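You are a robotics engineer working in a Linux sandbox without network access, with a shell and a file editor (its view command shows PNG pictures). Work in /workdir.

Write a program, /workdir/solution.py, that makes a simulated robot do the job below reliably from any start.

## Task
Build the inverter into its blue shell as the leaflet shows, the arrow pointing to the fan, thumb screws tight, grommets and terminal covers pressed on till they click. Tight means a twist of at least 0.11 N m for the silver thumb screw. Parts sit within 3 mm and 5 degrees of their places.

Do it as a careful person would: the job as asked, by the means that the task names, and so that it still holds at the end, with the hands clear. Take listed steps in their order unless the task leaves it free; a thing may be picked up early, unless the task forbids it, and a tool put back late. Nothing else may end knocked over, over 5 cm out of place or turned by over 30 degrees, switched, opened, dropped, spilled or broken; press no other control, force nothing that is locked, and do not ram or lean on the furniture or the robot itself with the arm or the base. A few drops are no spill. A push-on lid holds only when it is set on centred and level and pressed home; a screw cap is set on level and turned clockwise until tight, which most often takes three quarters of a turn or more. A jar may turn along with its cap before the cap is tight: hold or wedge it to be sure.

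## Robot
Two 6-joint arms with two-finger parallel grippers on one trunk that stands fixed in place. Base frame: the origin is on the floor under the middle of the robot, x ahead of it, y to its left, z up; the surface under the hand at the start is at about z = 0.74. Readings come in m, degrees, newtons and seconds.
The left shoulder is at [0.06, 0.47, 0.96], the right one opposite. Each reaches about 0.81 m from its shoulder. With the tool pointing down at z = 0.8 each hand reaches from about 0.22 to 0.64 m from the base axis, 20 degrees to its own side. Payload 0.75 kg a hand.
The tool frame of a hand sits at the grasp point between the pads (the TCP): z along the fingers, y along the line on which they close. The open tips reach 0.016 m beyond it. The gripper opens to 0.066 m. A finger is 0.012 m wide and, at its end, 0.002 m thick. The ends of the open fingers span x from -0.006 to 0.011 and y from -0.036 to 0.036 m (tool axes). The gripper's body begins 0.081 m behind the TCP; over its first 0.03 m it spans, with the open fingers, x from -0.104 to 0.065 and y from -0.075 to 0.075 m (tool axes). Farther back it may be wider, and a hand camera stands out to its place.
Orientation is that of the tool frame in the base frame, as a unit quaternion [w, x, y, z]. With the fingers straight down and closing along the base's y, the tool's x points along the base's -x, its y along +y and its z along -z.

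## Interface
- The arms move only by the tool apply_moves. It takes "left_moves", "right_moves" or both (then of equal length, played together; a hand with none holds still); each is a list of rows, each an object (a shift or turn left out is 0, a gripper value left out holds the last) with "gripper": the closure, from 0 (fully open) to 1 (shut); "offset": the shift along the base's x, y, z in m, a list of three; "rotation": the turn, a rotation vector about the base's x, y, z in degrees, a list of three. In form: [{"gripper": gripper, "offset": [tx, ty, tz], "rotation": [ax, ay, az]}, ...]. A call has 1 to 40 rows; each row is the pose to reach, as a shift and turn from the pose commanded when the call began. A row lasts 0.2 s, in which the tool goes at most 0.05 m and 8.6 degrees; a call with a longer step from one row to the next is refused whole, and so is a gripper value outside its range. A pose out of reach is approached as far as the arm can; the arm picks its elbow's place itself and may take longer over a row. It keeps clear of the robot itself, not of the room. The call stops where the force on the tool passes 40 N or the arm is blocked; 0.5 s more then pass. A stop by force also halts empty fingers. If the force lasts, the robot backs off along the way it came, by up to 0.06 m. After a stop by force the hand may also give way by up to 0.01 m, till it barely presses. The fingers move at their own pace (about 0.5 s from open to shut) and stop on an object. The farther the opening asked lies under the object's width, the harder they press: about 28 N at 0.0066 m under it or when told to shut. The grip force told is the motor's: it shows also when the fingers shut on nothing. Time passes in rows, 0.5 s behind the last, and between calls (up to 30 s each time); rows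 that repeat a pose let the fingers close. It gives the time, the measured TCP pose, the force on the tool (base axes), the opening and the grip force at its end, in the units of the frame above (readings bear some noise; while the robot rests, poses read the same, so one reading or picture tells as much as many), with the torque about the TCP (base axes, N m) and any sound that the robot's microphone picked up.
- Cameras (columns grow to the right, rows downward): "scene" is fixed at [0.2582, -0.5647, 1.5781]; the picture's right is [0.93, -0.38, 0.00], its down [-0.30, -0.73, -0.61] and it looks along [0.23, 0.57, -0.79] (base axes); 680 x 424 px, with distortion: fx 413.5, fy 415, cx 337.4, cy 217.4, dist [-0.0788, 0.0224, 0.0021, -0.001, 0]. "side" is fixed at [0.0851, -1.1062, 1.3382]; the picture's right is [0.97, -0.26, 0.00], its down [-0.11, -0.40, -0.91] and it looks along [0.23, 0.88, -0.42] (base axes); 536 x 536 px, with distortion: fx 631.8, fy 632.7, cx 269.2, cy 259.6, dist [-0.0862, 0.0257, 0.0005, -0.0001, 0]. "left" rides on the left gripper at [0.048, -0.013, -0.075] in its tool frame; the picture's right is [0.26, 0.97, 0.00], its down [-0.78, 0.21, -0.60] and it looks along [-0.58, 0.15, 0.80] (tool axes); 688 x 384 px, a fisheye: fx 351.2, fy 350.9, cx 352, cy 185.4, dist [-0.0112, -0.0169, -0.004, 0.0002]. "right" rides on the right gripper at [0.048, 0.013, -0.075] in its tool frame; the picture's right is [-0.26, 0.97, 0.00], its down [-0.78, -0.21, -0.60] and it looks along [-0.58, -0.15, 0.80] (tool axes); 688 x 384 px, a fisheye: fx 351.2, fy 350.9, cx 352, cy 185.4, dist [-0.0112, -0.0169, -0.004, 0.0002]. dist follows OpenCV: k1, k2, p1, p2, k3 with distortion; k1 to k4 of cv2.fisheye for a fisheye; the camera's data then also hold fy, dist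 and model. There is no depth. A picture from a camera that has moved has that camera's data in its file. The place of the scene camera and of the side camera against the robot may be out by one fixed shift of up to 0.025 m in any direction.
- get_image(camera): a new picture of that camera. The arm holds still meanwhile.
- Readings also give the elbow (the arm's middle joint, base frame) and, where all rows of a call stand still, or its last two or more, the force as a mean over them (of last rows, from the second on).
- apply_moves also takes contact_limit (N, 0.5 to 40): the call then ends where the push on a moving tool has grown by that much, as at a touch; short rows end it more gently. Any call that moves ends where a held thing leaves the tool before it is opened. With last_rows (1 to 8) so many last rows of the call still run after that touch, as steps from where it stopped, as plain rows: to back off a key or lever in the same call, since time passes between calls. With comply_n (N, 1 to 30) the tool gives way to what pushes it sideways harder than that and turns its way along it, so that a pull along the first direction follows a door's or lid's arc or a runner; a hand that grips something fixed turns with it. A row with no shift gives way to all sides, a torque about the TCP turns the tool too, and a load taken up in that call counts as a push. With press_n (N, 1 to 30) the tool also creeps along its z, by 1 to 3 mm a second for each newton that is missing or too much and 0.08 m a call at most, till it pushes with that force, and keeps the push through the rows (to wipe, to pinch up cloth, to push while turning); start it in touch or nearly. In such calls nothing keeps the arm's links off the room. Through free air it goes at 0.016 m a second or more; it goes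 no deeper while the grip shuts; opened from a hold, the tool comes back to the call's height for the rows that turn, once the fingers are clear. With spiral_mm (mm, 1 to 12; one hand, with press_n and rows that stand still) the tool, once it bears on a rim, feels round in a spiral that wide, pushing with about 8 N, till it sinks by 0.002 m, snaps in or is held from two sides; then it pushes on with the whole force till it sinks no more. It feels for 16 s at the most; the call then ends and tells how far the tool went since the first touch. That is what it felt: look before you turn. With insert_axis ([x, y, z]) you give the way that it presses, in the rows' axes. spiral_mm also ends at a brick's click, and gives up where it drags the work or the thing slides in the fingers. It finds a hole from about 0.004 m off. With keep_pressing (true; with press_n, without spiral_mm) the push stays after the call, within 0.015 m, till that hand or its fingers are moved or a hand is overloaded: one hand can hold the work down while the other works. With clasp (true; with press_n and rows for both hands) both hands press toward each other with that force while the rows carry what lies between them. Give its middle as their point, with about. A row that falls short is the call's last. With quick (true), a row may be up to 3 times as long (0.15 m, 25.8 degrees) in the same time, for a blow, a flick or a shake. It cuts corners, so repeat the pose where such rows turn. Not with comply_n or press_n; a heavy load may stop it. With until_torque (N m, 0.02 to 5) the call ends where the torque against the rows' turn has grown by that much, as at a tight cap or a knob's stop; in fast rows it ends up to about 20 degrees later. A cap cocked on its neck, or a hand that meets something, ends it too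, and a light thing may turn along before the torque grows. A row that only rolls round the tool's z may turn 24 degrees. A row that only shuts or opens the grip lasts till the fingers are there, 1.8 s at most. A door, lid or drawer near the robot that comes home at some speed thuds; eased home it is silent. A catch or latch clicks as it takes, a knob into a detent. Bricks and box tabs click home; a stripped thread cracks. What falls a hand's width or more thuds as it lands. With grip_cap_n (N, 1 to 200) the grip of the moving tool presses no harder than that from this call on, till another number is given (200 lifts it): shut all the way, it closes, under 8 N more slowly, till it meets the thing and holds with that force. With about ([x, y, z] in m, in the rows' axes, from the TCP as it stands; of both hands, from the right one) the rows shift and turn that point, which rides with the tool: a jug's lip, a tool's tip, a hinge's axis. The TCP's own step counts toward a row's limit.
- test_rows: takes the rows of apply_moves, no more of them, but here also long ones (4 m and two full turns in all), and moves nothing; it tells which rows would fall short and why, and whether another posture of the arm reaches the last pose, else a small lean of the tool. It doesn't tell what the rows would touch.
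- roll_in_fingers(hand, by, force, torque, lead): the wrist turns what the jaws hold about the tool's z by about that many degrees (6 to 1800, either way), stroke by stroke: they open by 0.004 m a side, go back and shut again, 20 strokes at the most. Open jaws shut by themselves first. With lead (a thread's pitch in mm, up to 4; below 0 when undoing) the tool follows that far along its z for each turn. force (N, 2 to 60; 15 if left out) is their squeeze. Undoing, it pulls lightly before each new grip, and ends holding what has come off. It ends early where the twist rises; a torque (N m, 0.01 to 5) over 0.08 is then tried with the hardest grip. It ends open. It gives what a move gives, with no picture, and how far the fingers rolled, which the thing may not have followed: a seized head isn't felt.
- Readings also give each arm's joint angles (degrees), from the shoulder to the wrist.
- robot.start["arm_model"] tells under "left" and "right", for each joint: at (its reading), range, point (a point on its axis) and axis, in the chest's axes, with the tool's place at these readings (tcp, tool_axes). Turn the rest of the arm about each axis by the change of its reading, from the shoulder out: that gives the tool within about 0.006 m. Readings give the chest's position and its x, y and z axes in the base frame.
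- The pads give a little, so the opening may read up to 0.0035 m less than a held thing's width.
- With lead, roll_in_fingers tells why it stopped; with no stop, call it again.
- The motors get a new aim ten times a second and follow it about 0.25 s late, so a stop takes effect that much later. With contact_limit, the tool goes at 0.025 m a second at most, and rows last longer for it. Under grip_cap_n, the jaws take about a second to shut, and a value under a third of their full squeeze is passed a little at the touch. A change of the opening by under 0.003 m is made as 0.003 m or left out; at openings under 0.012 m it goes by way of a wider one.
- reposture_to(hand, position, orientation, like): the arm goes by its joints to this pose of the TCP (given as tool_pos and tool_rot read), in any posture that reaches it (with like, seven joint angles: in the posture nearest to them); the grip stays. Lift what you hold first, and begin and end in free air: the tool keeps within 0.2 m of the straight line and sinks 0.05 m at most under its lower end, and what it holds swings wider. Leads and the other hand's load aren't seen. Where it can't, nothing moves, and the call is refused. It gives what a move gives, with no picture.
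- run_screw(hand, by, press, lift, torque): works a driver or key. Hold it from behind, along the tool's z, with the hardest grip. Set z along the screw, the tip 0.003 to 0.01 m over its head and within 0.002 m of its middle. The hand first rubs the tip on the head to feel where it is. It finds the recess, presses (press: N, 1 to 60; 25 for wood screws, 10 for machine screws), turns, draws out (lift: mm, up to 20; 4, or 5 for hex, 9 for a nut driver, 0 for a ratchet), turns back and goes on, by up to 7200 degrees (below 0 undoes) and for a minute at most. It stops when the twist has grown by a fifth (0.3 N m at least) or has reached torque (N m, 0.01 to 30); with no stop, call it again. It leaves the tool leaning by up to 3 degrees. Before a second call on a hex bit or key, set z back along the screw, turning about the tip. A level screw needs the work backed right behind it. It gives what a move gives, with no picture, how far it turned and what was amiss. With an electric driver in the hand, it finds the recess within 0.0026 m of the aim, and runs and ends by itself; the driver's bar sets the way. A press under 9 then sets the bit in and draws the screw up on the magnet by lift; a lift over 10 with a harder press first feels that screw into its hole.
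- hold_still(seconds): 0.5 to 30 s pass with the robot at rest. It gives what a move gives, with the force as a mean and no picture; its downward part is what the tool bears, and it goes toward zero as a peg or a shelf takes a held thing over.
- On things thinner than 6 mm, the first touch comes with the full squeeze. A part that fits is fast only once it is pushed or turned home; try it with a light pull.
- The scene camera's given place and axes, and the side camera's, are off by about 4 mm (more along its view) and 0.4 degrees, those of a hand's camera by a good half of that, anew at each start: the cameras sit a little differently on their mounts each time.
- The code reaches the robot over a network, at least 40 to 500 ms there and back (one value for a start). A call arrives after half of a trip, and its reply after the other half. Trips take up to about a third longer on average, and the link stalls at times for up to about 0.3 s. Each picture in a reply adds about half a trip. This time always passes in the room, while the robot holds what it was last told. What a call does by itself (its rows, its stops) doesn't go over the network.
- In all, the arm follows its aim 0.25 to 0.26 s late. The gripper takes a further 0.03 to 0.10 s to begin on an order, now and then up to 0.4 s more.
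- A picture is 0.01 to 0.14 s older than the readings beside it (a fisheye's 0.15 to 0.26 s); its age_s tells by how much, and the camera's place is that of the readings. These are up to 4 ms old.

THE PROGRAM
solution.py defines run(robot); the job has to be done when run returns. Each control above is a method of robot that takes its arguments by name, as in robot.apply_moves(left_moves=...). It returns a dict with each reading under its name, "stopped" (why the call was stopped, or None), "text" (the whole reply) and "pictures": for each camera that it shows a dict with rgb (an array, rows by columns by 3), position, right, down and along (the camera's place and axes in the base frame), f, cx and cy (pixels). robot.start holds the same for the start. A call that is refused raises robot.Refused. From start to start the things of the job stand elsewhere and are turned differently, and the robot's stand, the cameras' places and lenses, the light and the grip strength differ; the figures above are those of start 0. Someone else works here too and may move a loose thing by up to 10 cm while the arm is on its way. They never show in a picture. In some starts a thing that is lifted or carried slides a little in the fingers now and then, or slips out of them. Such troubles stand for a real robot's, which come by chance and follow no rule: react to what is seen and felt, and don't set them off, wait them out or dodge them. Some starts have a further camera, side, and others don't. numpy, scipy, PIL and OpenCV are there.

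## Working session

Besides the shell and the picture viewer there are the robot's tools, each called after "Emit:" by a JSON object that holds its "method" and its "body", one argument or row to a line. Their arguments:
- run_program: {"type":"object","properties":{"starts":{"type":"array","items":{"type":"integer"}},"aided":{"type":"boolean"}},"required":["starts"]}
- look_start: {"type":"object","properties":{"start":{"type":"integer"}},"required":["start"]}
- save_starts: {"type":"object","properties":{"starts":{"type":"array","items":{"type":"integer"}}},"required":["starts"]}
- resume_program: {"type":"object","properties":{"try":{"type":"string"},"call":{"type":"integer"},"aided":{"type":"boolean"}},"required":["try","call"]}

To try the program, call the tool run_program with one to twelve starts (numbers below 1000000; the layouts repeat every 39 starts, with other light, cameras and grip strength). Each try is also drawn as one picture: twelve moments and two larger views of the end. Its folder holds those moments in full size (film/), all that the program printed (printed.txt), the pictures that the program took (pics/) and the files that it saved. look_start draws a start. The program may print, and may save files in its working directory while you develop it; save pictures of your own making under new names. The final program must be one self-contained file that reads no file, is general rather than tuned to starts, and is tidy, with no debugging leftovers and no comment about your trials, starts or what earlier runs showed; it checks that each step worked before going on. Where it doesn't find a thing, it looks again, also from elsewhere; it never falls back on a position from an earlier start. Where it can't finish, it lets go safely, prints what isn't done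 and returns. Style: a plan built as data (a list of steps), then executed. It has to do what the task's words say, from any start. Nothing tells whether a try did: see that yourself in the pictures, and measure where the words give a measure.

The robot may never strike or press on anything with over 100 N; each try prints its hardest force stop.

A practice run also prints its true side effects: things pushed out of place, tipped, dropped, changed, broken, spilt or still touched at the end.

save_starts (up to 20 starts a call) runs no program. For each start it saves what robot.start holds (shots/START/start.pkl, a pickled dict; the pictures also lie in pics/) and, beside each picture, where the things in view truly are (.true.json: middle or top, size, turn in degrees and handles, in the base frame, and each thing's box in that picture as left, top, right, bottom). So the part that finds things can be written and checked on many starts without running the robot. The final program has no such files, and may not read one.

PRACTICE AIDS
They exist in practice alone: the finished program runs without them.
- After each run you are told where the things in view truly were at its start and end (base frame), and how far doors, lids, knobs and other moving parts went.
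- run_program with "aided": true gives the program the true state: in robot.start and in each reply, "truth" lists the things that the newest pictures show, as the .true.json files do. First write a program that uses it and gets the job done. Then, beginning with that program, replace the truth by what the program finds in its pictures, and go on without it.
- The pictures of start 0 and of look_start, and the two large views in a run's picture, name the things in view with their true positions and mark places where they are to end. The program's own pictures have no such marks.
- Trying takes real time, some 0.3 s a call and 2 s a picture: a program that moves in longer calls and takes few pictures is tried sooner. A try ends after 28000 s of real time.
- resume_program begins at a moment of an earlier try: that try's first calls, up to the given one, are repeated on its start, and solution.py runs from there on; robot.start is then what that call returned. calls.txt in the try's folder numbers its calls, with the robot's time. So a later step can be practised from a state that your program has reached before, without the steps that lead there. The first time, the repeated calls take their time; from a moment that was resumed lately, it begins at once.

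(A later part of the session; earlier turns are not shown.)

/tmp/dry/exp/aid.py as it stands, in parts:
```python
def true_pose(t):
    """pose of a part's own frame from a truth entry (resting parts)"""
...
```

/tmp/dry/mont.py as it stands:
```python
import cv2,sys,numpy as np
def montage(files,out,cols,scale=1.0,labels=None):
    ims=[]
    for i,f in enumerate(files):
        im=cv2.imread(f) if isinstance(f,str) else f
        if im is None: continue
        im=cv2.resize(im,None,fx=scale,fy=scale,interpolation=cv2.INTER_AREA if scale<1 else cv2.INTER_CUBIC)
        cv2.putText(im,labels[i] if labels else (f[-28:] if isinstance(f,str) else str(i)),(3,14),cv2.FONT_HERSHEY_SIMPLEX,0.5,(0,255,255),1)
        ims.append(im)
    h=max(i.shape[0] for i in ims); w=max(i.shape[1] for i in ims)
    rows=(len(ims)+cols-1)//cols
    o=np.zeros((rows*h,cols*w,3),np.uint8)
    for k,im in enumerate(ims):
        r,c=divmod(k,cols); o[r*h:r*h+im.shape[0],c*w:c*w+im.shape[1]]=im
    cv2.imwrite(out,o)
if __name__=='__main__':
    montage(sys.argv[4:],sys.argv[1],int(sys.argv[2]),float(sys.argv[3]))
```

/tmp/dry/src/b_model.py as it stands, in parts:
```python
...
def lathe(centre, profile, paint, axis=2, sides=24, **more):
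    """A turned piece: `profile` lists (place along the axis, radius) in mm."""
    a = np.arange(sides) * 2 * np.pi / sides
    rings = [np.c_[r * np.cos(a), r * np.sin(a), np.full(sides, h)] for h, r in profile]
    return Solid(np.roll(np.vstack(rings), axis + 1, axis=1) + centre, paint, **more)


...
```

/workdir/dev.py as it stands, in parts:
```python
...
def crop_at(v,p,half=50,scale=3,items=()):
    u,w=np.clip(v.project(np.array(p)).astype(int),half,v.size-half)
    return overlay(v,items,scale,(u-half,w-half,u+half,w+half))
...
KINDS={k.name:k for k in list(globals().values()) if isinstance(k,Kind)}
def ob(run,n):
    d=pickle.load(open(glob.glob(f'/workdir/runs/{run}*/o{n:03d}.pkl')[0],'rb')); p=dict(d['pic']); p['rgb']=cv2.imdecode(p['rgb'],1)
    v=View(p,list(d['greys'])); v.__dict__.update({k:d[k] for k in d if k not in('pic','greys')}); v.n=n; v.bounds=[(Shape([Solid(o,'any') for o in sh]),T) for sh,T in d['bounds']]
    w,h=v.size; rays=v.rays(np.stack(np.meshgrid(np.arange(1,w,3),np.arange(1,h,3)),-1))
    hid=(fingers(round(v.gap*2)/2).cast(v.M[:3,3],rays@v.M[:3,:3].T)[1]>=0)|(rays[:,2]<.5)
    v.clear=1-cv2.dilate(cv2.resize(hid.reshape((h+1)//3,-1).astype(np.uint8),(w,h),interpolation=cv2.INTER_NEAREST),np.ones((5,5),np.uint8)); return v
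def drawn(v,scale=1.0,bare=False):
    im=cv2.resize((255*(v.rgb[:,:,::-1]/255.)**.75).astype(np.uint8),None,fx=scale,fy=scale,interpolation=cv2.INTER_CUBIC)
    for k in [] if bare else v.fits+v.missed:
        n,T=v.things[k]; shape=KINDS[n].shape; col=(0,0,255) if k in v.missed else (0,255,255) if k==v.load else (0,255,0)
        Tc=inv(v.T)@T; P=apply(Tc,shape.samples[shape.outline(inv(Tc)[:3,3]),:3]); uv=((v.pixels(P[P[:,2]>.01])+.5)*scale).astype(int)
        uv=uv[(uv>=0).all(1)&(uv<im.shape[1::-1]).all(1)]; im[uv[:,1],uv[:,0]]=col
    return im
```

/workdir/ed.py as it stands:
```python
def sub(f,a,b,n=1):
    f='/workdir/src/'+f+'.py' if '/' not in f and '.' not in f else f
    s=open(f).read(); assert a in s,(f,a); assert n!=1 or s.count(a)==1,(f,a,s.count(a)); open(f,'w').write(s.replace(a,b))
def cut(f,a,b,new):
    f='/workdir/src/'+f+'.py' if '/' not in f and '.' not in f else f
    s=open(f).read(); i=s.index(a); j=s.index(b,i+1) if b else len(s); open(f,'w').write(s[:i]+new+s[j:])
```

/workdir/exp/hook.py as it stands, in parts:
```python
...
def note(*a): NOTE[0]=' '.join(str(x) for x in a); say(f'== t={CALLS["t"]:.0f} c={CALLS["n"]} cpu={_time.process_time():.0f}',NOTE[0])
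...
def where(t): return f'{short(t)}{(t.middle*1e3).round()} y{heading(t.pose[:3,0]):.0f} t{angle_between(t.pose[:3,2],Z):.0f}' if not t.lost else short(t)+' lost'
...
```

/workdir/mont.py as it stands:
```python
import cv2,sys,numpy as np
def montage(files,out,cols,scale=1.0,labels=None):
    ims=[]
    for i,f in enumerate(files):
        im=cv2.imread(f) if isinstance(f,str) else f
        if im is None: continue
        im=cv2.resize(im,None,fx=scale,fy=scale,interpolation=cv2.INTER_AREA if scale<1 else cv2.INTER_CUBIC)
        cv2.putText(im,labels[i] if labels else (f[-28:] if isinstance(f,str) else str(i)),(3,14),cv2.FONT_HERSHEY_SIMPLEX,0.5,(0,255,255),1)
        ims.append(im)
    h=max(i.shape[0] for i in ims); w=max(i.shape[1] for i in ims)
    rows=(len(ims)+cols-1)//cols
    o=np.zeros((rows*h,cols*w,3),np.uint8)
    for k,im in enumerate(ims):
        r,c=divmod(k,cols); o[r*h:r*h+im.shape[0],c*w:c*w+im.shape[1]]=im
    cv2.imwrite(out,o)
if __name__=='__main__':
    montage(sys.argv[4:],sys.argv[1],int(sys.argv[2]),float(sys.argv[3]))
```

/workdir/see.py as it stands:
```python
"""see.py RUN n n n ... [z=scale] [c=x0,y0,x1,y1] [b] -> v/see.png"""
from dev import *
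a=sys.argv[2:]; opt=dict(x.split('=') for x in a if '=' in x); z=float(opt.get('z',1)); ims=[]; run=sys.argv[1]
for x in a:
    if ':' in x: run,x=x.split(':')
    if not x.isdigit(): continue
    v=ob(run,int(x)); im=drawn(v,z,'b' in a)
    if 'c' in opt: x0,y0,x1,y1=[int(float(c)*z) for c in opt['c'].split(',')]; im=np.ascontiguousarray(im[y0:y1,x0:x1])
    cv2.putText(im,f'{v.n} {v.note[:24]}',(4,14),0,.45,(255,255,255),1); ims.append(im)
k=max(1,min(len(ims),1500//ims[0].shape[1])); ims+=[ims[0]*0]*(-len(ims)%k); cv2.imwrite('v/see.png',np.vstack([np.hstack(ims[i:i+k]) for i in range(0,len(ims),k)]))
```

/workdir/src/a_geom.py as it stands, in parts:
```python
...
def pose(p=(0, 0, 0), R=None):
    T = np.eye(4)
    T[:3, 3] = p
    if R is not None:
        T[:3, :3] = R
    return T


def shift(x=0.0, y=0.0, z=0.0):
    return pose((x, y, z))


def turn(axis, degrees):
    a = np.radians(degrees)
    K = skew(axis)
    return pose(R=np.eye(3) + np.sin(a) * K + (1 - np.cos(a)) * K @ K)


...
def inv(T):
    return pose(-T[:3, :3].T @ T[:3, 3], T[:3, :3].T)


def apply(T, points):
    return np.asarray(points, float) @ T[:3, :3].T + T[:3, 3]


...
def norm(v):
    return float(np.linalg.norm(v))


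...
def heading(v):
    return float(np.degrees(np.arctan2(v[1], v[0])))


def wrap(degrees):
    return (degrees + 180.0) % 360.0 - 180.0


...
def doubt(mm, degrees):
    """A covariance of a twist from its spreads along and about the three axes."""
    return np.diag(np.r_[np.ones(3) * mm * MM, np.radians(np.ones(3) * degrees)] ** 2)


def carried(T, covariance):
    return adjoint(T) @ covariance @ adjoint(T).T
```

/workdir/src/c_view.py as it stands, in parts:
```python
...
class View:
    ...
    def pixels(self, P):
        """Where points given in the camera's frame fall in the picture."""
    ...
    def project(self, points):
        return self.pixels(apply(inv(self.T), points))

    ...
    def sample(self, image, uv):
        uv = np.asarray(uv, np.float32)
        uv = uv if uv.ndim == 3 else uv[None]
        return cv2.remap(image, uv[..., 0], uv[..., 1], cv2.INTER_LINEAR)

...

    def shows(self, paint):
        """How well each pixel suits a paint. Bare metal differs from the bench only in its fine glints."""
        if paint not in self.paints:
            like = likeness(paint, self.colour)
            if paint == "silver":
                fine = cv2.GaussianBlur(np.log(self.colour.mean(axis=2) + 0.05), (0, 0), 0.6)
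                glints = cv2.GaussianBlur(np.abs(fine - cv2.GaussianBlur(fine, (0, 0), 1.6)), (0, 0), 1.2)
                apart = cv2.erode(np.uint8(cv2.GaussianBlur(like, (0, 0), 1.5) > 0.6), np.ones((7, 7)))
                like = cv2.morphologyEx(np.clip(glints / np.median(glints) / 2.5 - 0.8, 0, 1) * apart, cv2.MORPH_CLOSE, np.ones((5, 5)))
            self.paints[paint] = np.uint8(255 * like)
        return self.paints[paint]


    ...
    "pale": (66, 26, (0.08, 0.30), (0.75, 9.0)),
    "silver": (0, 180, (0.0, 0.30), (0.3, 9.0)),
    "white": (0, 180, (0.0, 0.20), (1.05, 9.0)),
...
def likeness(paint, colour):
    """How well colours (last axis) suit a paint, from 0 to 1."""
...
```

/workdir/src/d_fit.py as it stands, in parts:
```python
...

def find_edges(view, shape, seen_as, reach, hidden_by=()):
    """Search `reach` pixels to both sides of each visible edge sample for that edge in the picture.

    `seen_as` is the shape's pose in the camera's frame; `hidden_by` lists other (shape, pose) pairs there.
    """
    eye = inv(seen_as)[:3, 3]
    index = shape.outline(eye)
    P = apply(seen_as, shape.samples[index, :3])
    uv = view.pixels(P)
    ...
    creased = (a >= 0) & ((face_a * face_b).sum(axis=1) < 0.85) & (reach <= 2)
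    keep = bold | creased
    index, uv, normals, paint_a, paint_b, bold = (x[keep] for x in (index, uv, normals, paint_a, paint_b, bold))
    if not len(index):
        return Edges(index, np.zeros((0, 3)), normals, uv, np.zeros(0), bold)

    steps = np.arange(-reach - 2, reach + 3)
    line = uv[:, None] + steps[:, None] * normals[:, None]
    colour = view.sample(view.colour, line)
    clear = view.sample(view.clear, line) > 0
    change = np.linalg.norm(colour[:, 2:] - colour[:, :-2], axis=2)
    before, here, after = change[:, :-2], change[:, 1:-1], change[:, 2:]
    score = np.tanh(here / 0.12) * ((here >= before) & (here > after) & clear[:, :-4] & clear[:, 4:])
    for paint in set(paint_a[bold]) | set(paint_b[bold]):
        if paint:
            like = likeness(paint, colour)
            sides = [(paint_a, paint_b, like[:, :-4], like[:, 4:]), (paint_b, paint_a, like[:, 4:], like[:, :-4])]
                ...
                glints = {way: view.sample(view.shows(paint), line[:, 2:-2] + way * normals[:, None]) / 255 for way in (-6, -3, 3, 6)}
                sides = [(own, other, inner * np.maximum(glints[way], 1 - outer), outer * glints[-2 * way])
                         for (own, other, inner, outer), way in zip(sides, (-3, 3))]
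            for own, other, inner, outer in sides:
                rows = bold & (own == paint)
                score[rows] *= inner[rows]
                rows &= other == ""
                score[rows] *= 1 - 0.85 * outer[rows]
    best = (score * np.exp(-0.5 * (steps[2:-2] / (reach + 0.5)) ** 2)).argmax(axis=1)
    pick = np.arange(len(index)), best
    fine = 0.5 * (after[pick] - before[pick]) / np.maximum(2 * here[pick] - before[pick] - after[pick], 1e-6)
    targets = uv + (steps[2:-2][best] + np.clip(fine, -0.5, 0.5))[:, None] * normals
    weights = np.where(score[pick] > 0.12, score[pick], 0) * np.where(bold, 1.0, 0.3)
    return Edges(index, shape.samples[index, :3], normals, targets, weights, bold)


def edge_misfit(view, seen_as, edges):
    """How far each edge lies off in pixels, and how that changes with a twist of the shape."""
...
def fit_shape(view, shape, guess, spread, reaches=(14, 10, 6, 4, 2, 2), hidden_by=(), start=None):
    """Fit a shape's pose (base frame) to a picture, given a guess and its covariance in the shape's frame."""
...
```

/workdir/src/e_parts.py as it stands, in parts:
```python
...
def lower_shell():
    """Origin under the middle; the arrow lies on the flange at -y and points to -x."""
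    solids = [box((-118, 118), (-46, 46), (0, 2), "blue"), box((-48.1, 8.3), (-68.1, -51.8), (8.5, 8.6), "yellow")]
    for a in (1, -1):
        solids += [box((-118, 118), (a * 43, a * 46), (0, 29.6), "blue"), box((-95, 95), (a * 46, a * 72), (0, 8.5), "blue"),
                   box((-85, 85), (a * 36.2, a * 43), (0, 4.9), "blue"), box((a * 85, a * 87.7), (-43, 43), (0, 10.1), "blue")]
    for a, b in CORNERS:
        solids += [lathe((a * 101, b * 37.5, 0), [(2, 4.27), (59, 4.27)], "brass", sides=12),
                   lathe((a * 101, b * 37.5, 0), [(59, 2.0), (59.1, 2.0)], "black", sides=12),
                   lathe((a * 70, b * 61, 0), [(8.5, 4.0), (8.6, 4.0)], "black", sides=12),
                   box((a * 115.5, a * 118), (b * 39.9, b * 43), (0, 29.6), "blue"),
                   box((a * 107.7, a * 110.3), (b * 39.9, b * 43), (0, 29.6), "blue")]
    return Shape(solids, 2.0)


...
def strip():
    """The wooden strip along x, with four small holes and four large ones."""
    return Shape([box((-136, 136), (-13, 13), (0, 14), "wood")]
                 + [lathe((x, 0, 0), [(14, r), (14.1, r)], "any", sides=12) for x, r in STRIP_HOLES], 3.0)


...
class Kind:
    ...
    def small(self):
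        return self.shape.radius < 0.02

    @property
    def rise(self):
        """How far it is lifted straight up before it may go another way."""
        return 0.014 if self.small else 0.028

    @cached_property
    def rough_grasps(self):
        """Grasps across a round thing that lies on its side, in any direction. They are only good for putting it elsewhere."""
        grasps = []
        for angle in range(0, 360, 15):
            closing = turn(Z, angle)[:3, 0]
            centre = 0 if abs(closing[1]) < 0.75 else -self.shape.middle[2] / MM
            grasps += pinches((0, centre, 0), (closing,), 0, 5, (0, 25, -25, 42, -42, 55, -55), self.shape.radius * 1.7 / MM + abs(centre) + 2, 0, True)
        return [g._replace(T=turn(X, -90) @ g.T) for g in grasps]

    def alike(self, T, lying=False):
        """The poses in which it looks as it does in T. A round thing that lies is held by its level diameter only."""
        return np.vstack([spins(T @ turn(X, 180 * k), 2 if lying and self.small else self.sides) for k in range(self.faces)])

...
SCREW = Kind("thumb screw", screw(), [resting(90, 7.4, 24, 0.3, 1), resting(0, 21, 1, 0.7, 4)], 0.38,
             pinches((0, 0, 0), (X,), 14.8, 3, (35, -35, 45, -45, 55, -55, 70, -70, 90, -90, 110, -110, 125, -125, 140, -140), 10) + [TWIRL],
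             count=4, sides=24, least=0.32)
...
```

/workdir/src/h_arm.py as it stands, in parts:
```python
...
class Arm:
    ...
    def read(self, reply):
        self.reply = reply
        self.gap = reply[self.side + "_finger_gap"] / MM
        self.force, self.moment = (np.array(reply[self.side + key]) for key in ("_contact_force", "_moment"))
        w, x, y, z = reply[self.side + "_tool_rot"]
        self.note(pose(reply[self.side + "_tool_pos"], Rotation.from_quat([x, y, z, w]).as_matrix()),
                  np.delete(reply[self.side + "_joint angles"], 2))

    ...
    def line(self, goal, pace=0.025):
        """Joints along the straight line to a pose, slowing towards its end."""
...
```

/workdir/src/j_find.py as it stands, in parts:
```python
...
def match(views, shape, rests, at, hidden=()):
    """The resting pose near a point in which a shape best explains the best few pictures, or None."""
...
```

```bash
cd /workdir && grep -v "^ o" runs/029_start3/log.txt | awk '/surveyed/{f=1} f||/->|search/' | cut -c1-170 | grep -v "push \(8\|14\|0\|17.5\) " | head -105
```

```text
  search lower shell 0.74/34900@0.498,0.026 0.42/8632@0.361,-0.430
  search upper shell 0.77/16369@0.318,-0.464
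  search liner 0.87/17757@0.476,0.298
  search circuit board 0.14/2418@0.320,0.266
  search fan end 0.79/6102@0.519,-0.200 0.30/1158@0.523,-0.262
  search outlet end 0.69/1751@0.522,-0.273 -0.08/-47@0.688,-0.232
  search rack 0.75/8422@0.524,-0.234
  search stand 0.62/5864@0.506,0.297
  search strip 0.88/9274@0.307,0.021
  search thermal pad 0.80/1100@0.556,0.301 -0.13/-26@0.636,-0.469
  -> pad[556. 301. 757.] y102 t2 true[559. 298. 758.] y-78.0 t0
  search red cover 0.64/272@0.630,-0.451
  -> red[ 630. -452.  749.] y0 t0 true[ 670. -285.  749.] y90.0 t0
  search black cover 0.54/158@0.671,-0.276 0.17/103@0.598,0.244 0.04/28@0.323,-0.152 0.00/1@0.398,-0.195 -0.05/-38@0.513,0.181
  -> blk[ 672. -279.  749.] y0 t0 true[ 670. -285.  749.] y90.0 t0
  search grommet 0.77/345@0.596,0.240 0.66/389@0.513,0.184 0.69/348@0.323,-0.156 0.57/229@0.398,-0.199 0.38/107@0.437,-0.333 0.29/115@0.299,-0.056 0.26/35@0.510,0.347
  -> gro0[596. 240. 748.] y-0 t0 true[600. 237. 749.] y-117.0 t0
  -> gro1[513. 184. 748.] y-0 t0 true[516. 181. 749.] y-179.0 t0
  -> gro2[ 324. -155.  748.] y-0 t0 true[ 323. -156.  749.] y-159.0 t0
  -> gro3[ 398. -199.  748.] y0 t0 true[ 397. -202.  749.] y-3.0 t0
  search thumb screw 0.62/265@0.586,0.195 0.60/262@0.330,-0.223 0.64/182@0.369,-0.129 -0.12/-51@0.601,-0.147
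  -> scr0[585. 194. 747.] y95 t90 true[588. 191. 747.] y-175.0 t90
  -> scr1[ 329. -218.  747.] y35 t90 true[ 328. -220.  747.] y125.0 t90
  -> scr2 lost true[ 364. -127.  747.] y143.0 t90
== t=148 c=67 cpu=22 surveyed low[500.  29. 770.] y31 t0 up[ 337. -470.  761.] y64 t0 liner[471. 298. 759.] y91 t0 board[322. 266. 765.] y95 t0 fan[ 522. -194.  771.] y-1
== t=148 c=67 cpu=23 seek scr2
  search thumb screw 0.27/51@0.371,-0.129
== t=151 c=69 cpu=23 inspect thumb screw [ 365.57 -125.86  747.4 ]
  match thumb screw 0.6
  fit [0.38] []
  match thumb screw 0.55
  fit [0.49] []
  -> scr2[ 365. -125.  747.] y53 t90 true[ 364. -127.  747.] y143.0 t90
  search thumb screw 
  search thumb screw 0.71/346@0.600,-0.149 0.45/74@0.481,0.382 -0.20/-53@0.316,0.154
== t=224 c=113 cpu=29 inspect thumb screw [ 605.89 -145.5   747.4 ]
  match thumb screw 0.5
  fit [0.77] []
  -> scr3[ 606. -146.  747.] y-50 t90 true[ 604. -150.  747.] y39.0 t90
CHECKPOINT 117 231.9
== t=232 c=117 cpu=29 plan
CHECKPOINT 117 231.9
== t=232 c=117 cpu=35 take gro1[514. 185. 748.] y-0 t0 left tilt 0 w 15 q [ 34.06  51.36  65.58  -2.65  62.01 -56.99]
  settle n=4 left=0.64 [ 0.24 -0.03 -0.45 -0.04  0.03 -0.19]
  shut 12.9 [-0.79 -0.43  1.26  0.04  0.12 -0.13] gro1[514. 185. 748.] y-0 t0 true[516. 181. 749.] y-179.0 t0
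  inhand 12.9 [ 0.16  0.11 -1.93 -0.91  0.3  -0.02]
== t=265 c=131 cpu=36 bring gro1 to seat [409.1   45.85 752.9 ] q [52.21 55.34 57.28 -2.87 67.45 -8.02]
  settle n=6 left=1.08 [ 0.65 -0.09  1.73  1.16 -0.19 -0.08]
  settle n=5 left=1.01 [ 0.73 -1.21  3.41  0.92 -0.65  0.08]
  entered 0.0084 [ 0.07  0.54  6.78  1.53 -0.57  0.04] F [-3.8  4.4 -0.6] gap 13.7
  push 19 (13) [0.16 0.63 4.25 0.08 0.01 0.19] F [ 4.9 -6.5 12.9] gap 13.7
  push 23 (18) [ 0.33  0.48  4.14 -0.04  0.04  0.3 ] F [ 9.3 -9.6 17.6] gap 13.7
  push 27 (18) [ 0.27  0.75  3.92 -0.14 -0.01  0.46] F [ 7.  -7.2 18.1] gap 13.7
  push 31 (23) [ 0.28  0.76  3.71 -0.16 -0.02  0.46] F [ 13.4 -15.4  23.1] gap 13.3
  push 35 (25) [ 0.21  1.06  3.53 -0.23  0.16  0.48] F [ 5.4 -5.2 25.4] gap 13.3
  result gro1 True [ 0.08  1.03  5.14 -0.25  0.12  0.34] true[408.  42. 754.] y-146.0 t6 case true[500.  25. 769.] y31.0 t0
   TROUBLE ('the grommet is not fast',) @ check < finish < press_grommet < carry_out < run < <module> < _run_code < _run_module_as_main
CHECKPOINT 165 315.9
== t=316 c=165 cpu=38 plan
CHECKPOINT 165 315.9
== t=316 c=165 cpu=42 take gro2[ 324. -155.  748.] y-0 t0 right tilt 0 w 15 q [ 48.37  30.78 106.62   2.19  44.44 122.72]
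  settle n=0 left=0.89 [ 0.12  0.36  0.63  0.08 -0.12  0.09]
  shut 12.5 [-0.39  0.31  0.63  0.02 -0.04 -0.48] gro2[ 324. -155.  748.] y15 t0 true[ 323. -156.  749.] y-159.0 t0
  inhand 12.5 [-0.12 -0.39 -0.78  0.09 -0.17  0.01]
== t=335 c=174 cpu=43 bring gro2 to seat [471.35 -59.08 752.95] q [ 43.27  61.7   44.21   2.26  75.63 102.3 ]
  settle n=2 left=1.20 [ 0.13  0.76  1.78  0.37  0.29 -0.1 ]
  settle n=3 left=0.89 [ 1.35  0.12  2.58  0.42 -0.19 -0.23]
  entered 0.0084 [ 0.33 -0.86  6.42  0.37  0.31 -0.13] F [10.  10.1  0.9] gap 13.3
  push 19 (12) [ 0.02 -0.92  4.91 -0.12 -0.17 -0.16] F [-2.7 -4.7 11.5] gap 13.3
  push 23 (14) [-0.15 -0.9   2.23 -0.13 -0.31 -0.37] F [13.  11.9 13.9] gap 12.9
  push 27 (19) [-0.15 -0.97  2.01 -0.1  -0.21 -0.14] F [-1.5 -0.7 18.8] gap 13.3
  push 31 (18) [ 0.01 -1.27 -0.67 -0.04 -0.33 -0.22] F [-1.7 -1.8 17.7] gap 13.3
   !! 361.9 heard: snap
  push 35 (23) [-0.43 -1.26 -1.89 -0.1  -0.18 -0.27] F [ 7.4  7.6 22.7] gap 13.3
  result gro2 True [ 3.04  0.32  2.23 -0.04 -0.11 -0.14] true[473. -63. 749.] y-139.0 t1 case true[501.  26. 769.] y31.0 t0
   TROUBLE ('the grommet does not sit right',) @ check < finish < press_grommet < carry_out < run < <module> < _run_code < _run_module_as_main
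CHECKPOINT 202 379.5
== t=380 c=202 cpu=45 plan
CHECKPOINT 202 379.5
== t=380 c=202 cpu=49 take gro3[ 399. -199.  748.] y0 t0 right tilt 0 w 15 q [ 36.67  33.94 100.46   2.61  47.14 125.49]
  settle n=3 left=0.86 [-0.22  0.86 -0.33  0.09  0.1  -0.27]
  shut 12.9 [ 0.39  1.42 -0.34  0.24 -0.03 -0.28] gro3[ 399. -199.  748.] y0 t0 true[ 397. -202.  749.] y-3.0 t0
  inhand 12.9 [-0.16 -0.45 -0.33 -0.07 -0.25 -0.03]
== t=402 c=214 cpu=50 bring gro3 to seat [471.44 -59.11 753.03] q [ 43.89  61.3   44.97   2.34  75.06 -77.18]
  settle n=10 left=3.11 [-2.57 -0.73  6.23 -0.27  1.19 -0.35]
  settle n=5 left=1.43 [-2.02 -0.43  4.22  1.11  1.64 -0.14]
  entered 0.0084 [-1.88 -0.81 12.56  1.22  1.53 -0.06] F [-12.  -12.3  16.3] gap 12.9
  push 7.0 (16) [-1.96 -0.92 11.47 -0.21  0.43 -0.02] F [-5.3 -5.3 16.2] gap 12.9
  settle n=3 left=1.22 [-0.57  0.13  3.45 -0.68 -0.47  1.16]
  settle n=10 left=2.60 [-1.07 -0.29  5.63 -0.31 -3.17  1.37]
   !! 469.4 stopped in row 5 (right hand): the force on the tool passed its limit at 40 N (the readings are from after the stop); the commanded pose is now the measured o
   TROUBLE ('the right hand was stopped in row 5 (right hand): the force on the tool passed its limit at 40 N (the readings are from after the stop); the commanded pose i
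== t=469 c=258 cpu=53 bring gro3 to bench [ 399.26 -199.4   752.16] q [ 35.83  34.17 101.7    5.79  44.39 122.84]
  settle n=9 left=1.09 [ 0.55  0.67  3.35  0.72 -0.23 -0.13]
  settle n=3 left=1.23 [ 1.99  0.86  3.44  0.48 -0.46  0.14]
  entered 0.013 [-0.38 -1.36 11.18 -0.04  0.16  0.14] F [-3.8 -1.8 -0.3] gap 12.5
  sunk True [-0.55  0.28 -1.21 -2.23  0.26  0.12] F [-3.2 -0.7 -1.1] gap 12.9
  result gro3 True [ 0.39  0.61 -0.99 -0.03  0.19  0.  ] true[ 398. -201.  749.] y-13.0 t0 case true[498.  17. 769.] y28.0 t0
CHECKPOINT 287 519.0
== t=519 c=287 cpu=55 plan
CHECKPOINT 287 519.0
== t=519 c=287 cpu=58 take gro3[ 400. -199.  747.] y0 t0 right tilt 0 w 15 q [ 36.89  33.99 100.56   2.15  46.9  127.  ]
  settle n=0 left=0.79 [-0.5  -0.79  0.15 -0.26 -0.11 -0.26]
  shut 12.9 [-0.6  -0.47  0.15 -0.18 -0.15 -0.27] gro3[ 400. -199.  747.] y0 t0 true[ 398. -201.  749.] y-13.0 t0
  inhand 12.9 [-0.2   0.08 -0.63 -0.04 -0.17  0.06]
```

```bash
cd /workdir && python see.py 029_start9 59 67 69 75 86 93
```

```text
(no output)
```

View /workdir/v/see.png

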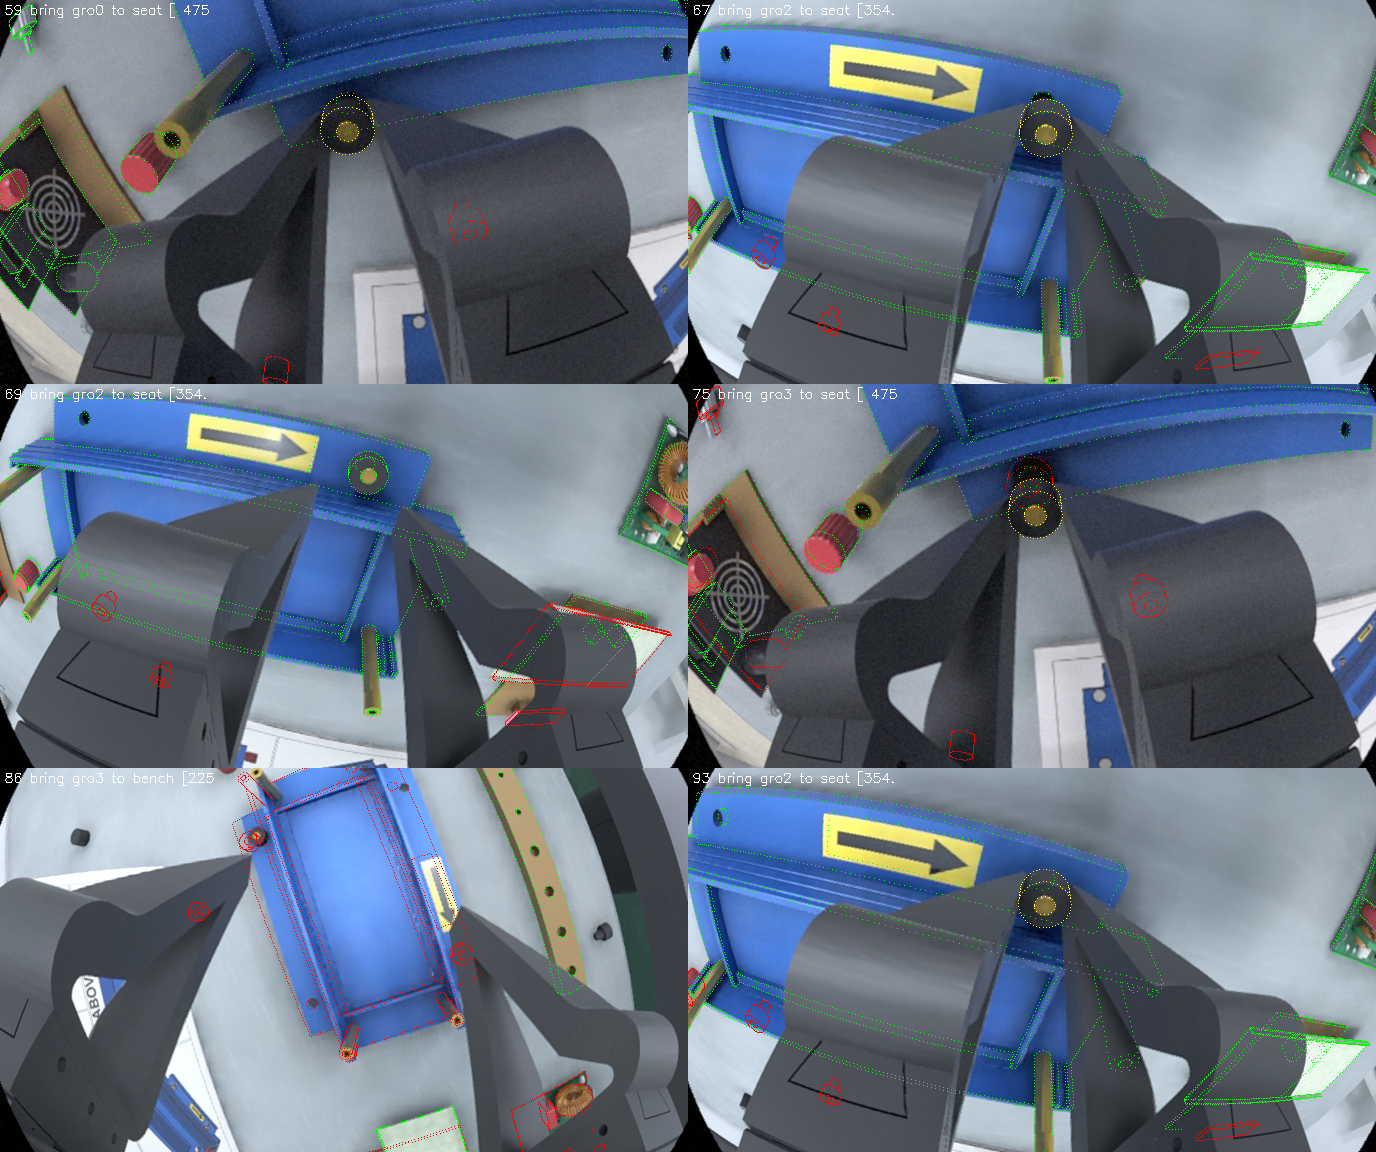

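```bash
cd /workdir && cat > edg.py <<'EOF'
"""edg.py RUN kind n n .. [z=] [c=] : green matched bold edges, red unmatched -> v/see.png"""
from dev import *
a=sys.argv[3:]; opt=dict(x.split('=') for x in a if '=' in x); z=float(opt.get('z',2)); ims=[]; run=sys.argv[1]
for x in a:
    if ':' in x: run,x=x.split(':')
    if not x.isdigit(): continue
    v=ob(run,int(x)); im=drawn(v,z,True)
    for k,(n,T) in enumerate(v.things):
        if sys.argv[2] in n and k in v.fits+v.missed:
            sa=inv(v.T)@T; e=find_edges(v,KINDS[n].shape,sa,2,[(KINDS[m].shape,inv(v.T)@U) for j,(m,U) in enumerate(v.things) if j!=k and j in v.fits+v.missed])
            if not len(e.index): continue
            miss,_=edge_misfit(v,sa,e); uv=v.pixels(apply(sa,e.points)); good=(e.weights>0)&(abs(miss)<1)
            print(x,n,'cover',round((good&e.bold).sum()/max(1,e.bold.sum()),2),'noedge',round(((e.weights==0)&e.bold).sum()/max(1,e.bold.sum()),2))
            for p,g,b,w in zip(uv,good,e.bold,e.weights):
                if b: cv2.circle(im,tuple(int(c) for c in (p+.5)*z),1,(0,255,0) if g else (0,255,255) if w>0 else (0,0,255),-1)
    if 'c' in opt: x0,y0,x1,y1=[int(float(c)*z) for c in opt['c'].split(',')]; im=np.ascontiguousarray(im[y0:y1,x0:x1])
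    ims.append(im)
k=max(1,min(len(ims),1500//ims[0].shape[1])); ims+=[ims[0]*0]*(-len(ims)%k); cv2.imwrite('v/see.png',np.vstack([np.hstack(ims[i:i+k]) for i in range(0,len(ims),k)]))
EOF
python edg.py 029_start9 lower 59 67 c=0,0,688,230
```

```text
59 lower shell cover 0.54 noedge 0.42
67 lower shell cover 0.76 noedge 0.2
```

View /workdir/v/see.png

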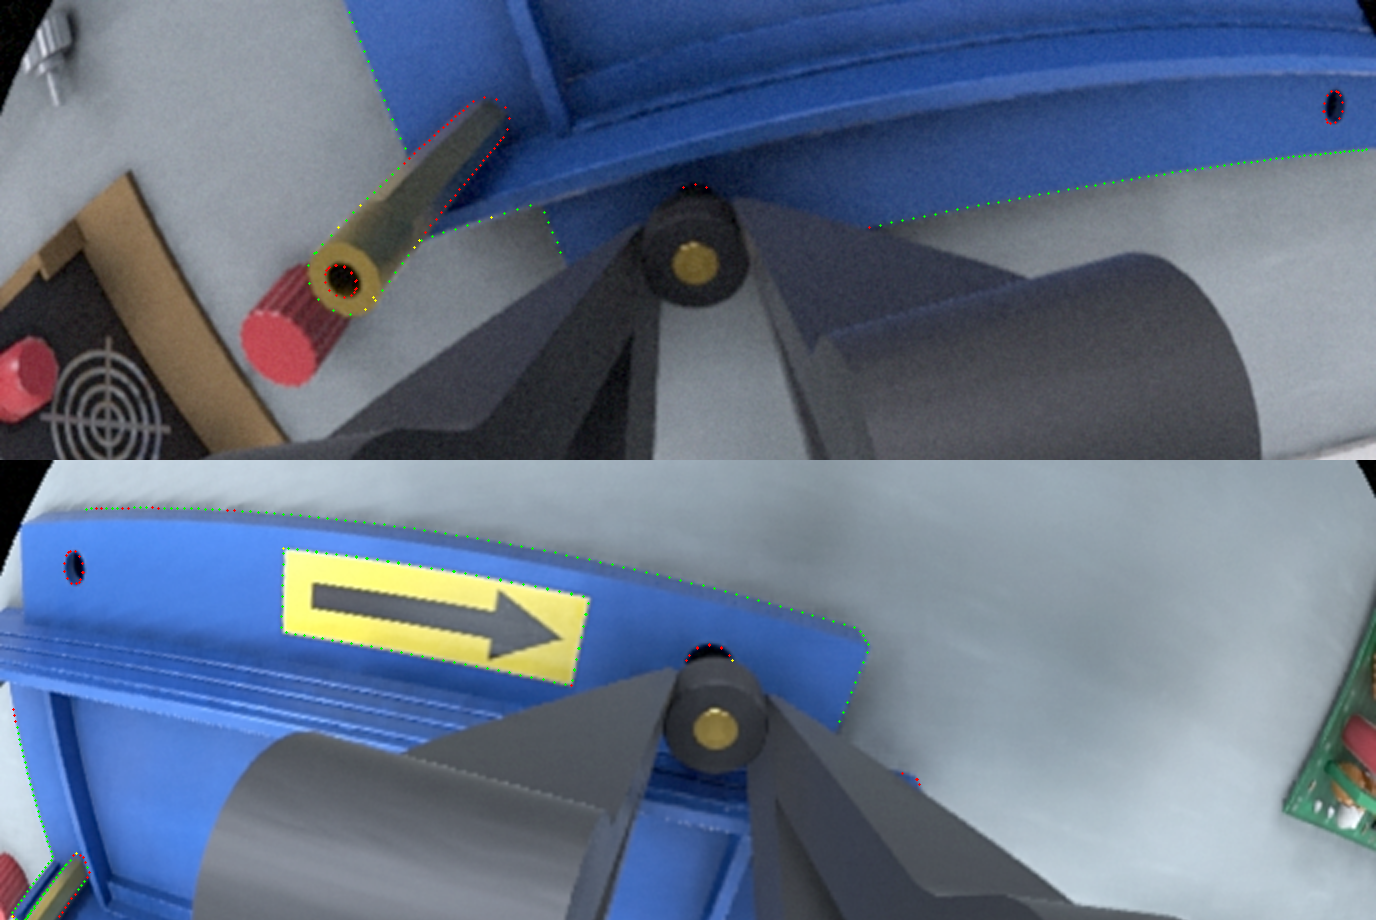

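```bash
cd /workdir && cat > zoom.py <<'EOF'
"""zoom.py RUN kind n n .. [h=half] [z=] [p=paint] [b]: crops round the thing of that kind nearest to the picture's middle"""
from dev import *
a=sys.argv[3:]; opt=dict(x.split('=') for x in a if '=' in x); z=float(opt.get('z',3)); h=int(opt.get('h',45)); ims=[]; run=sys.argv[1]
for x in a:
    if ':' in x: run,x=x.split(':')
    if not x.isdigit(): continue
    v=ob(run,int(x)); c=[apply(T,KINDS[n].shape.middle) for n,T in v.things if sys.argv[2] in n and T[2,3]>0]
    if 'inspect' in v.note: c=[np.array([float(x) for x in v.note.split('[')[1].strip(']').split()])*1e-3]
    p=min(c,key=lambda p:norm(p-v.tool[:3,3])); u,w=np.clip(v.project(p).astype(int),h,v.size-h); box=(slice(int((w-h)*z),int((w-h)*z)+int(2*h*z)),slice(int((u-h)*z),int((u-h)*z)+int(2*h*z)))
    im=np.ascontiguousarray(drawn(v,z,'b' in a)[box]); cv2.putText(im,x,(4,14),0,.5,(255,255,255),1)
    if 'p' in opt: im=np.vstack([im,cv2.cvtColor(cv2.resize(v.shows(opt['p']),None,fx=z,fy=z)[box],cv2.COLOR_GRAY2BGR)])
    ims.append(im)
k=max(1,min(len(ims),1500//ims[0].shape[1])); ims+=[ims[0]*0]*(-len(ims)%k); cv2.imwrite('v/see.png',np.vstack([np.hstack(ims[i:i+k]) for i in range(0,len(ims),k)]))
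EOF
python zoom.py 029_start9 screw 41 44 45 47 48 49 50 51 52 54 p=silver z=3
```

```text
(no output)
```

View /workdir/v/see.png

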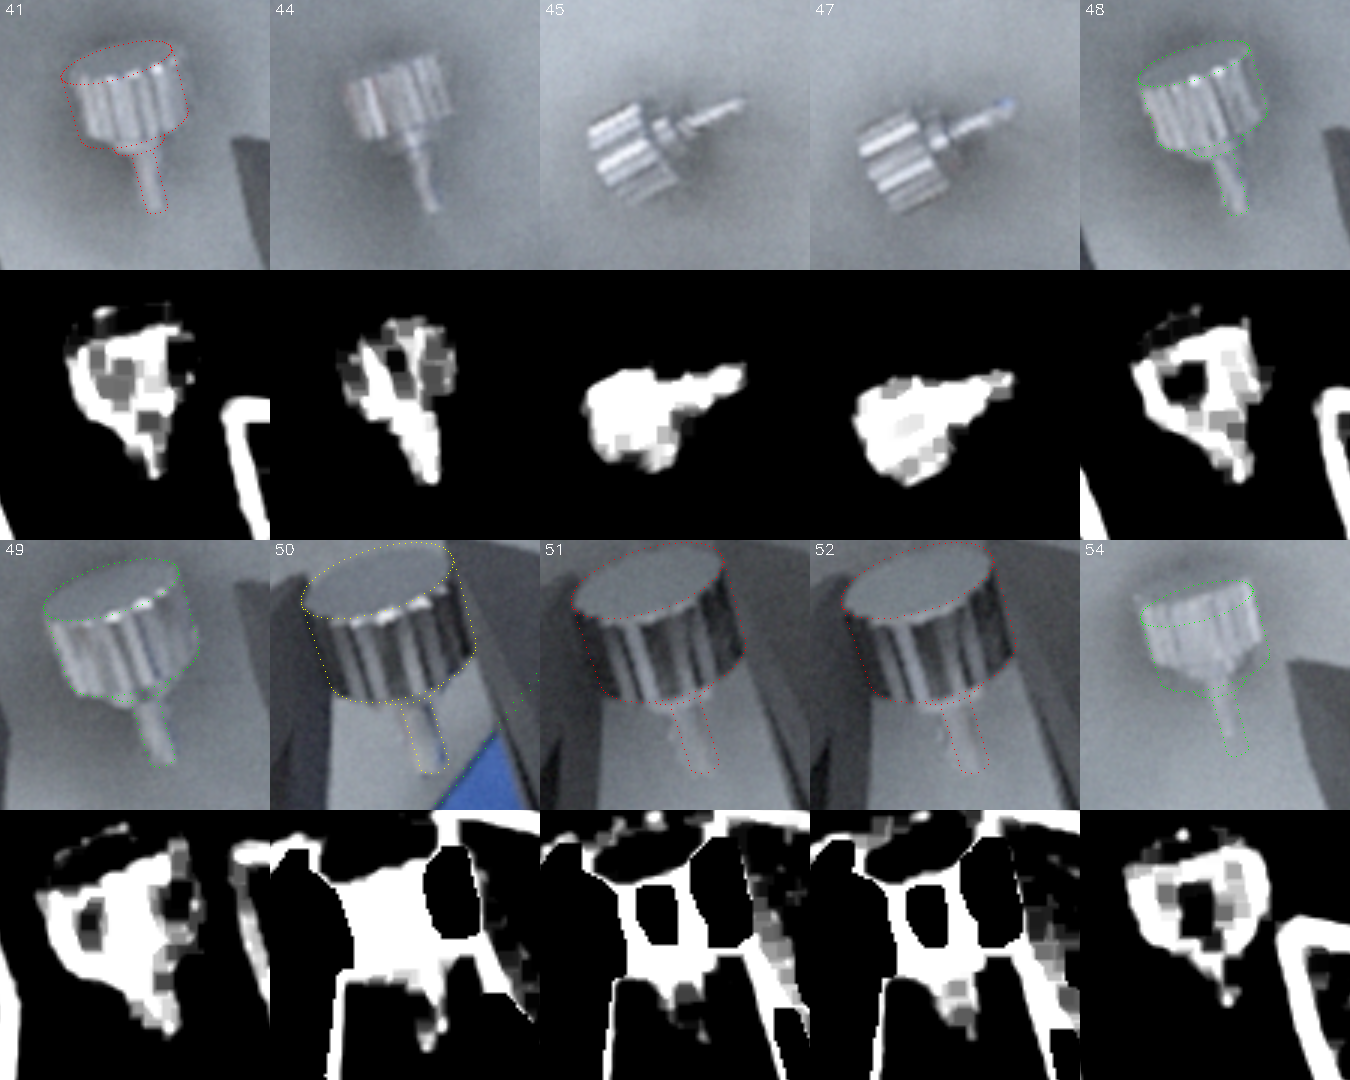

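```bash
cd /workdir && cat > /tmp/e.py <<'EOF'
from ed import *
cut('d_fit','    colour = view.sample(view.colour, line)','    best = (score','''    metal = shape.paints[0] == "silver"
    colour = np.mean([view.sample(view.colour, line + k * normals[:, None, ::-1] * (1, -1)) for k in ALONG * metal or (0,)], axis=0)
    clear = view.sample(view.clear, line) > 0
    change = np.linalg.norm(colour[:, 2:] - colour[:, :-2], axis=2)
    before, here, after = change[:, :-2], change[:, 1:-1], change[:, 2:]
    score = np.tanh((here - NZ * view.grain) / SC if metal else here / 0.12) * ((here >= before) & (here > after) & clear[:, :-4] & clear[:, 4:])
    if metal:
        beyond = np.where(paint_a == "", -BEY, np.where(paint_b == "", BEY, 0))[:, None, None]
        score *= 1 - AMT * view.sample(view.shows("silver"), line[:, 2:-2] + beyond * normals[:, None]) / 255 * (beyond[..., 0] != 0)
    for paint in set(paint_a[bold]) | set(paint_b[bold]):
        if paint:
            like = likeness(paint, colour)
            for own, other, inner, outer in ((paint_a, paint_b, like[:, :-4], like[:, 4:]), (paint_b, paint_a, like[:, 4:], like[:, :-4])):
                rows = bold & (own == paint)
                score[rows] *= inner[rows]
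                rows &= (other == "") & (paint not in ("silver", "any"))
                score[rows] *= 1 - 0.85 * outer[rows]
''')
sub('d_fit','def find_edges','ALONG,NZ,SC,BEY,AMT=(-3,-1.5,0,1.5,3),1.5,0.05,6,.8\ndef find_edges')
sub('c_view','''    def shows(self, paint):''','''    @cached_property
    def grain(self):
        """By how much the colour of a plain surface changes over two pixels."""
        return np.percentile(np.linalg.norm(self.colour[::5, 2:] - self.colour[::5, :-2], axis=2), 45)

    def shows(self, paint):''')
sub('c_view','"silver": (0, 180, (0.0, 0.30), (0.3, 9.0)),','"silver": (0, 180, (0.0, 0.30), (0.15, 9.0)),')
sub('e_parts','''lathe((a * 101, b * 37.5, 0), [(2, 4.27), (59, 4.27)], "brass", sides=12),
                   lathe((a * 101, b * 37.5, 0), [(59, 2.0), (59.1, 2.0)], "black", sides=12),
                   lathe((a * 70, b * 61, 0), [(8.5, 4.0), (8.6, 4.0)], "black", sides=12),''','''lathe((a * 101, b * 37.5, 0), [(2, 4.27), (58.8, 4.27)], "any", sides=12),
                   lathe((a * 101, b * 37.5, 0), [(58.8, 4.27), (59, 4.27)], "brass", sides=12),
                   lathe((a * 101, b * 37.5, 0), [(59, 2.0), (59.1, 2.0)], "any", sides=12),
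                   lathe((a * 70, b * 61, 0), [(8.5, 4.0), (8.6, 4.0)], "any", sides=12),''')
EOF
PYTHONPATH=. python /tmp/e.py; python edg.py 029_start9 lower 59 67 93; cat > sc5.py <<'EOF'
from dev import *
import dev
exec(open('exp/aid.py').read().split('KINDS=')[0])
C=[]
def spun(T,a): 
    c=apply(T,SCREW.shape.middle); return pose(c)@turn(Z,a)@pose(-c)@T
for run,ns in (('028_start9',(28,29,30,31,33,38,39,41)),('028_start3',(25,26,27,28,29,30,31,32)),('029_start9',(41,44,45,47,48,49,54))):
  for n in ns:
    v=ob(run,n); c=[true_pose(t) for t in v.truth if 'screw' in t['name']]
    spot=np.array([float(x) for x in v.note.split('[')[1].split(']')[0].split()])*1e-3
    m=match([v],SCREW.shape,SCREW.rests[:1],spot,[]); C.append((v,m,min(c,key=lambda T:norm((T-m.T)[:3,3]))))
print('match',np.array([m.score for v,m,T in C]), np.array([abs(wrap(heading(T[:3,2])-heading(m.T[:3,2]))) for v,m,T in C]).round())
print('grain',np.array([v.grain for v,m,T in C])*100)
for P in eval(sys.argv[1]):
  dev.ALONG,dev.NZ,dev.SC,dev.BEY,dev.AMT=P
  out=[]; ims=[]
  for v,m,T in C:
    sp=lambda T: carried(pose(R=T[:3,:3].T),doubt([2,2,.5],[1,1,10]))+doubt(.1,.1)
    fit=lambda T: fit_shape(v,SCREW.shape,T,sp(T),(10,6,4,2,2))
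    f=fit(m.T); G=[fit(shift(x,y)@spun(f.T,a)) for x,y,a in ((.0015,.001,8),(-.0015,.001,-5),(0,-.002,0))]; b=fit(shift(0.03,.02)@m.T); r=fit(spun(m.T,100)); d=[norm((f.T-g.T)[:3,3])*1e3 for g in G]
    out.append((f.cover,abs(wrap(heading(T[:3,2])-heading(f.T[:3,2]))),np.mean(d),b.cover,r.cover,max([g.cover-f.cover for g,x in zip(G,d) if x>1],default=-1))); ims.append(crop_at(v,apply(f.T,SCREW.shape.middle),36,3,[(SCREW.shape,f.T)]))
  out=np.array(out); print(P,'cover',np.percentile(out[:,0],[0,25,50]),'ang',np.percentile(out[:,1],[50,75,100]),'rep',np.percentile(out[:,2],[50,75,100]),'blank',np.percentile(out[:,3],[75,100]),'turned',np.percentile(out[:,4],[50,100]),'rival',np.percentile(out[:,5],[75,100]))
ims+=[ims[0]*0]; cv2.imwrite('v/a.png',np.vstack([np.hstack(ims[i:i+6]) for i in range(0,24,6)]))
EOF
python sc5.py "[((0,),1.5,.05,6,.8),((-3,-1.5,0,1.5,3),1.5,.05,6,0),((-3,-1.5,0,1.5,3),1,.05,6,.8),((-3,-1.5,0,1.5,3),1.5,.02,6,.8),((-3,-1.5,0,1.5,3),1.5,.05,4,.8),((-4,-2,0,2,4),1.5,.05,6,.8),((-3,-1.5,0,1.5,3),1.5,.05,6,.8)]"
```

```text
59 lower shell cover 0.77 noedge 0.04
67 lower shell cover 0.87 noedge 0.05
93 lower shell cover 0.5 noedge 0.17
match [0.8  0.86 0.92 0.83 0.82 0.94 0.89 0.73 0.76 0.75 0.87 0.9  0.79 0.68 0.77 0.49 0.29 0.25 0.53 0.67 0.36 0.36 0.26] [  7.   8.  11.  11. 113.  11.   4.   2.   5.   5.  10.   5.   5.   5.   7.   7.  13.   2.   2.   2.   2.  13.  88.]
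grain [2.03 1.96 1.87 1.8  2.08 1.62 1.79 2.12 1.51 1.54 1.76 1.77 1.5  1.5  1.33 1.68 1.92 2.1  2.15 2.14 1.92 2.16 1.51]
((0,), 1.5, 0.05, 6, 0.8) cover [0.38 0.5  0.6 ] ang [  1.24   3.28 107.62] rep [0.74 1.27 2.78] blank [0.25 0.35] turned [0.41 0.63] rival [0.04 0.13]
((-3, -1.5, 0, 1.5, 3), 1.5, 0.05, 6, 0) cover [0.38 0.48 0.56] ang [  1.64   5.33 108.1 ] rep [1.36 1.81 3.15] blank [0.17 0.32] turned [0.41 0.62] rival [0.03 0.24]
((-3, -1.5, 0, 1.5, 3), 1, 0.05, 6, 0.8) cover [0.34 0.51 0.56] ang [  1.39   2.7  107.94] rep [0.55 1.09 2.88] blank [0.28 0.35] turned [0.43 0.68] rival [0.06 0.23]
((-3, -1.5, 0, 1.5, 3), 1.5, 0.02, 6, 0.8) cover [0.33 0.51 0.56] ang [  1.36   2.69 107.92] rep [0.99 1.62 2.81] blank [0.22 0.29] turned [0.4  0.67] rival [0.06 0.23]
((-3, -1.5, 0, 1.5, 3), 1.5, 0.05, 4, 0.8) cover [0.36 0.48 0.54] ang [  1.64   3.79 108.06] rep [0.56 1.   3.06] blank [0.17 0.32] turned [0.39 0.54] rival [0.04 0.23]
((-4, -2, 0, 2, 4), 1.5, 0.05, 6, 0.8) cover [0.34 0.48 0.57] ang [  1.25   2.99 108.2 ] rep [0.61 0.97 2.92] blank [0.17 0.27] turned [0.37 0.6 ] rival [0.05 0.14]
((-3, -1.5, 0, 1.5, 3), 1.5, 0.05, 6, 0.8) cover [0.33 0.49 0.55] ang [  1.4    3.14 107.99] rep [0.55 0.97 2.94] blank [0.17 0.32] turned [0.39 0.63] rival [0.07 0.25]
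```

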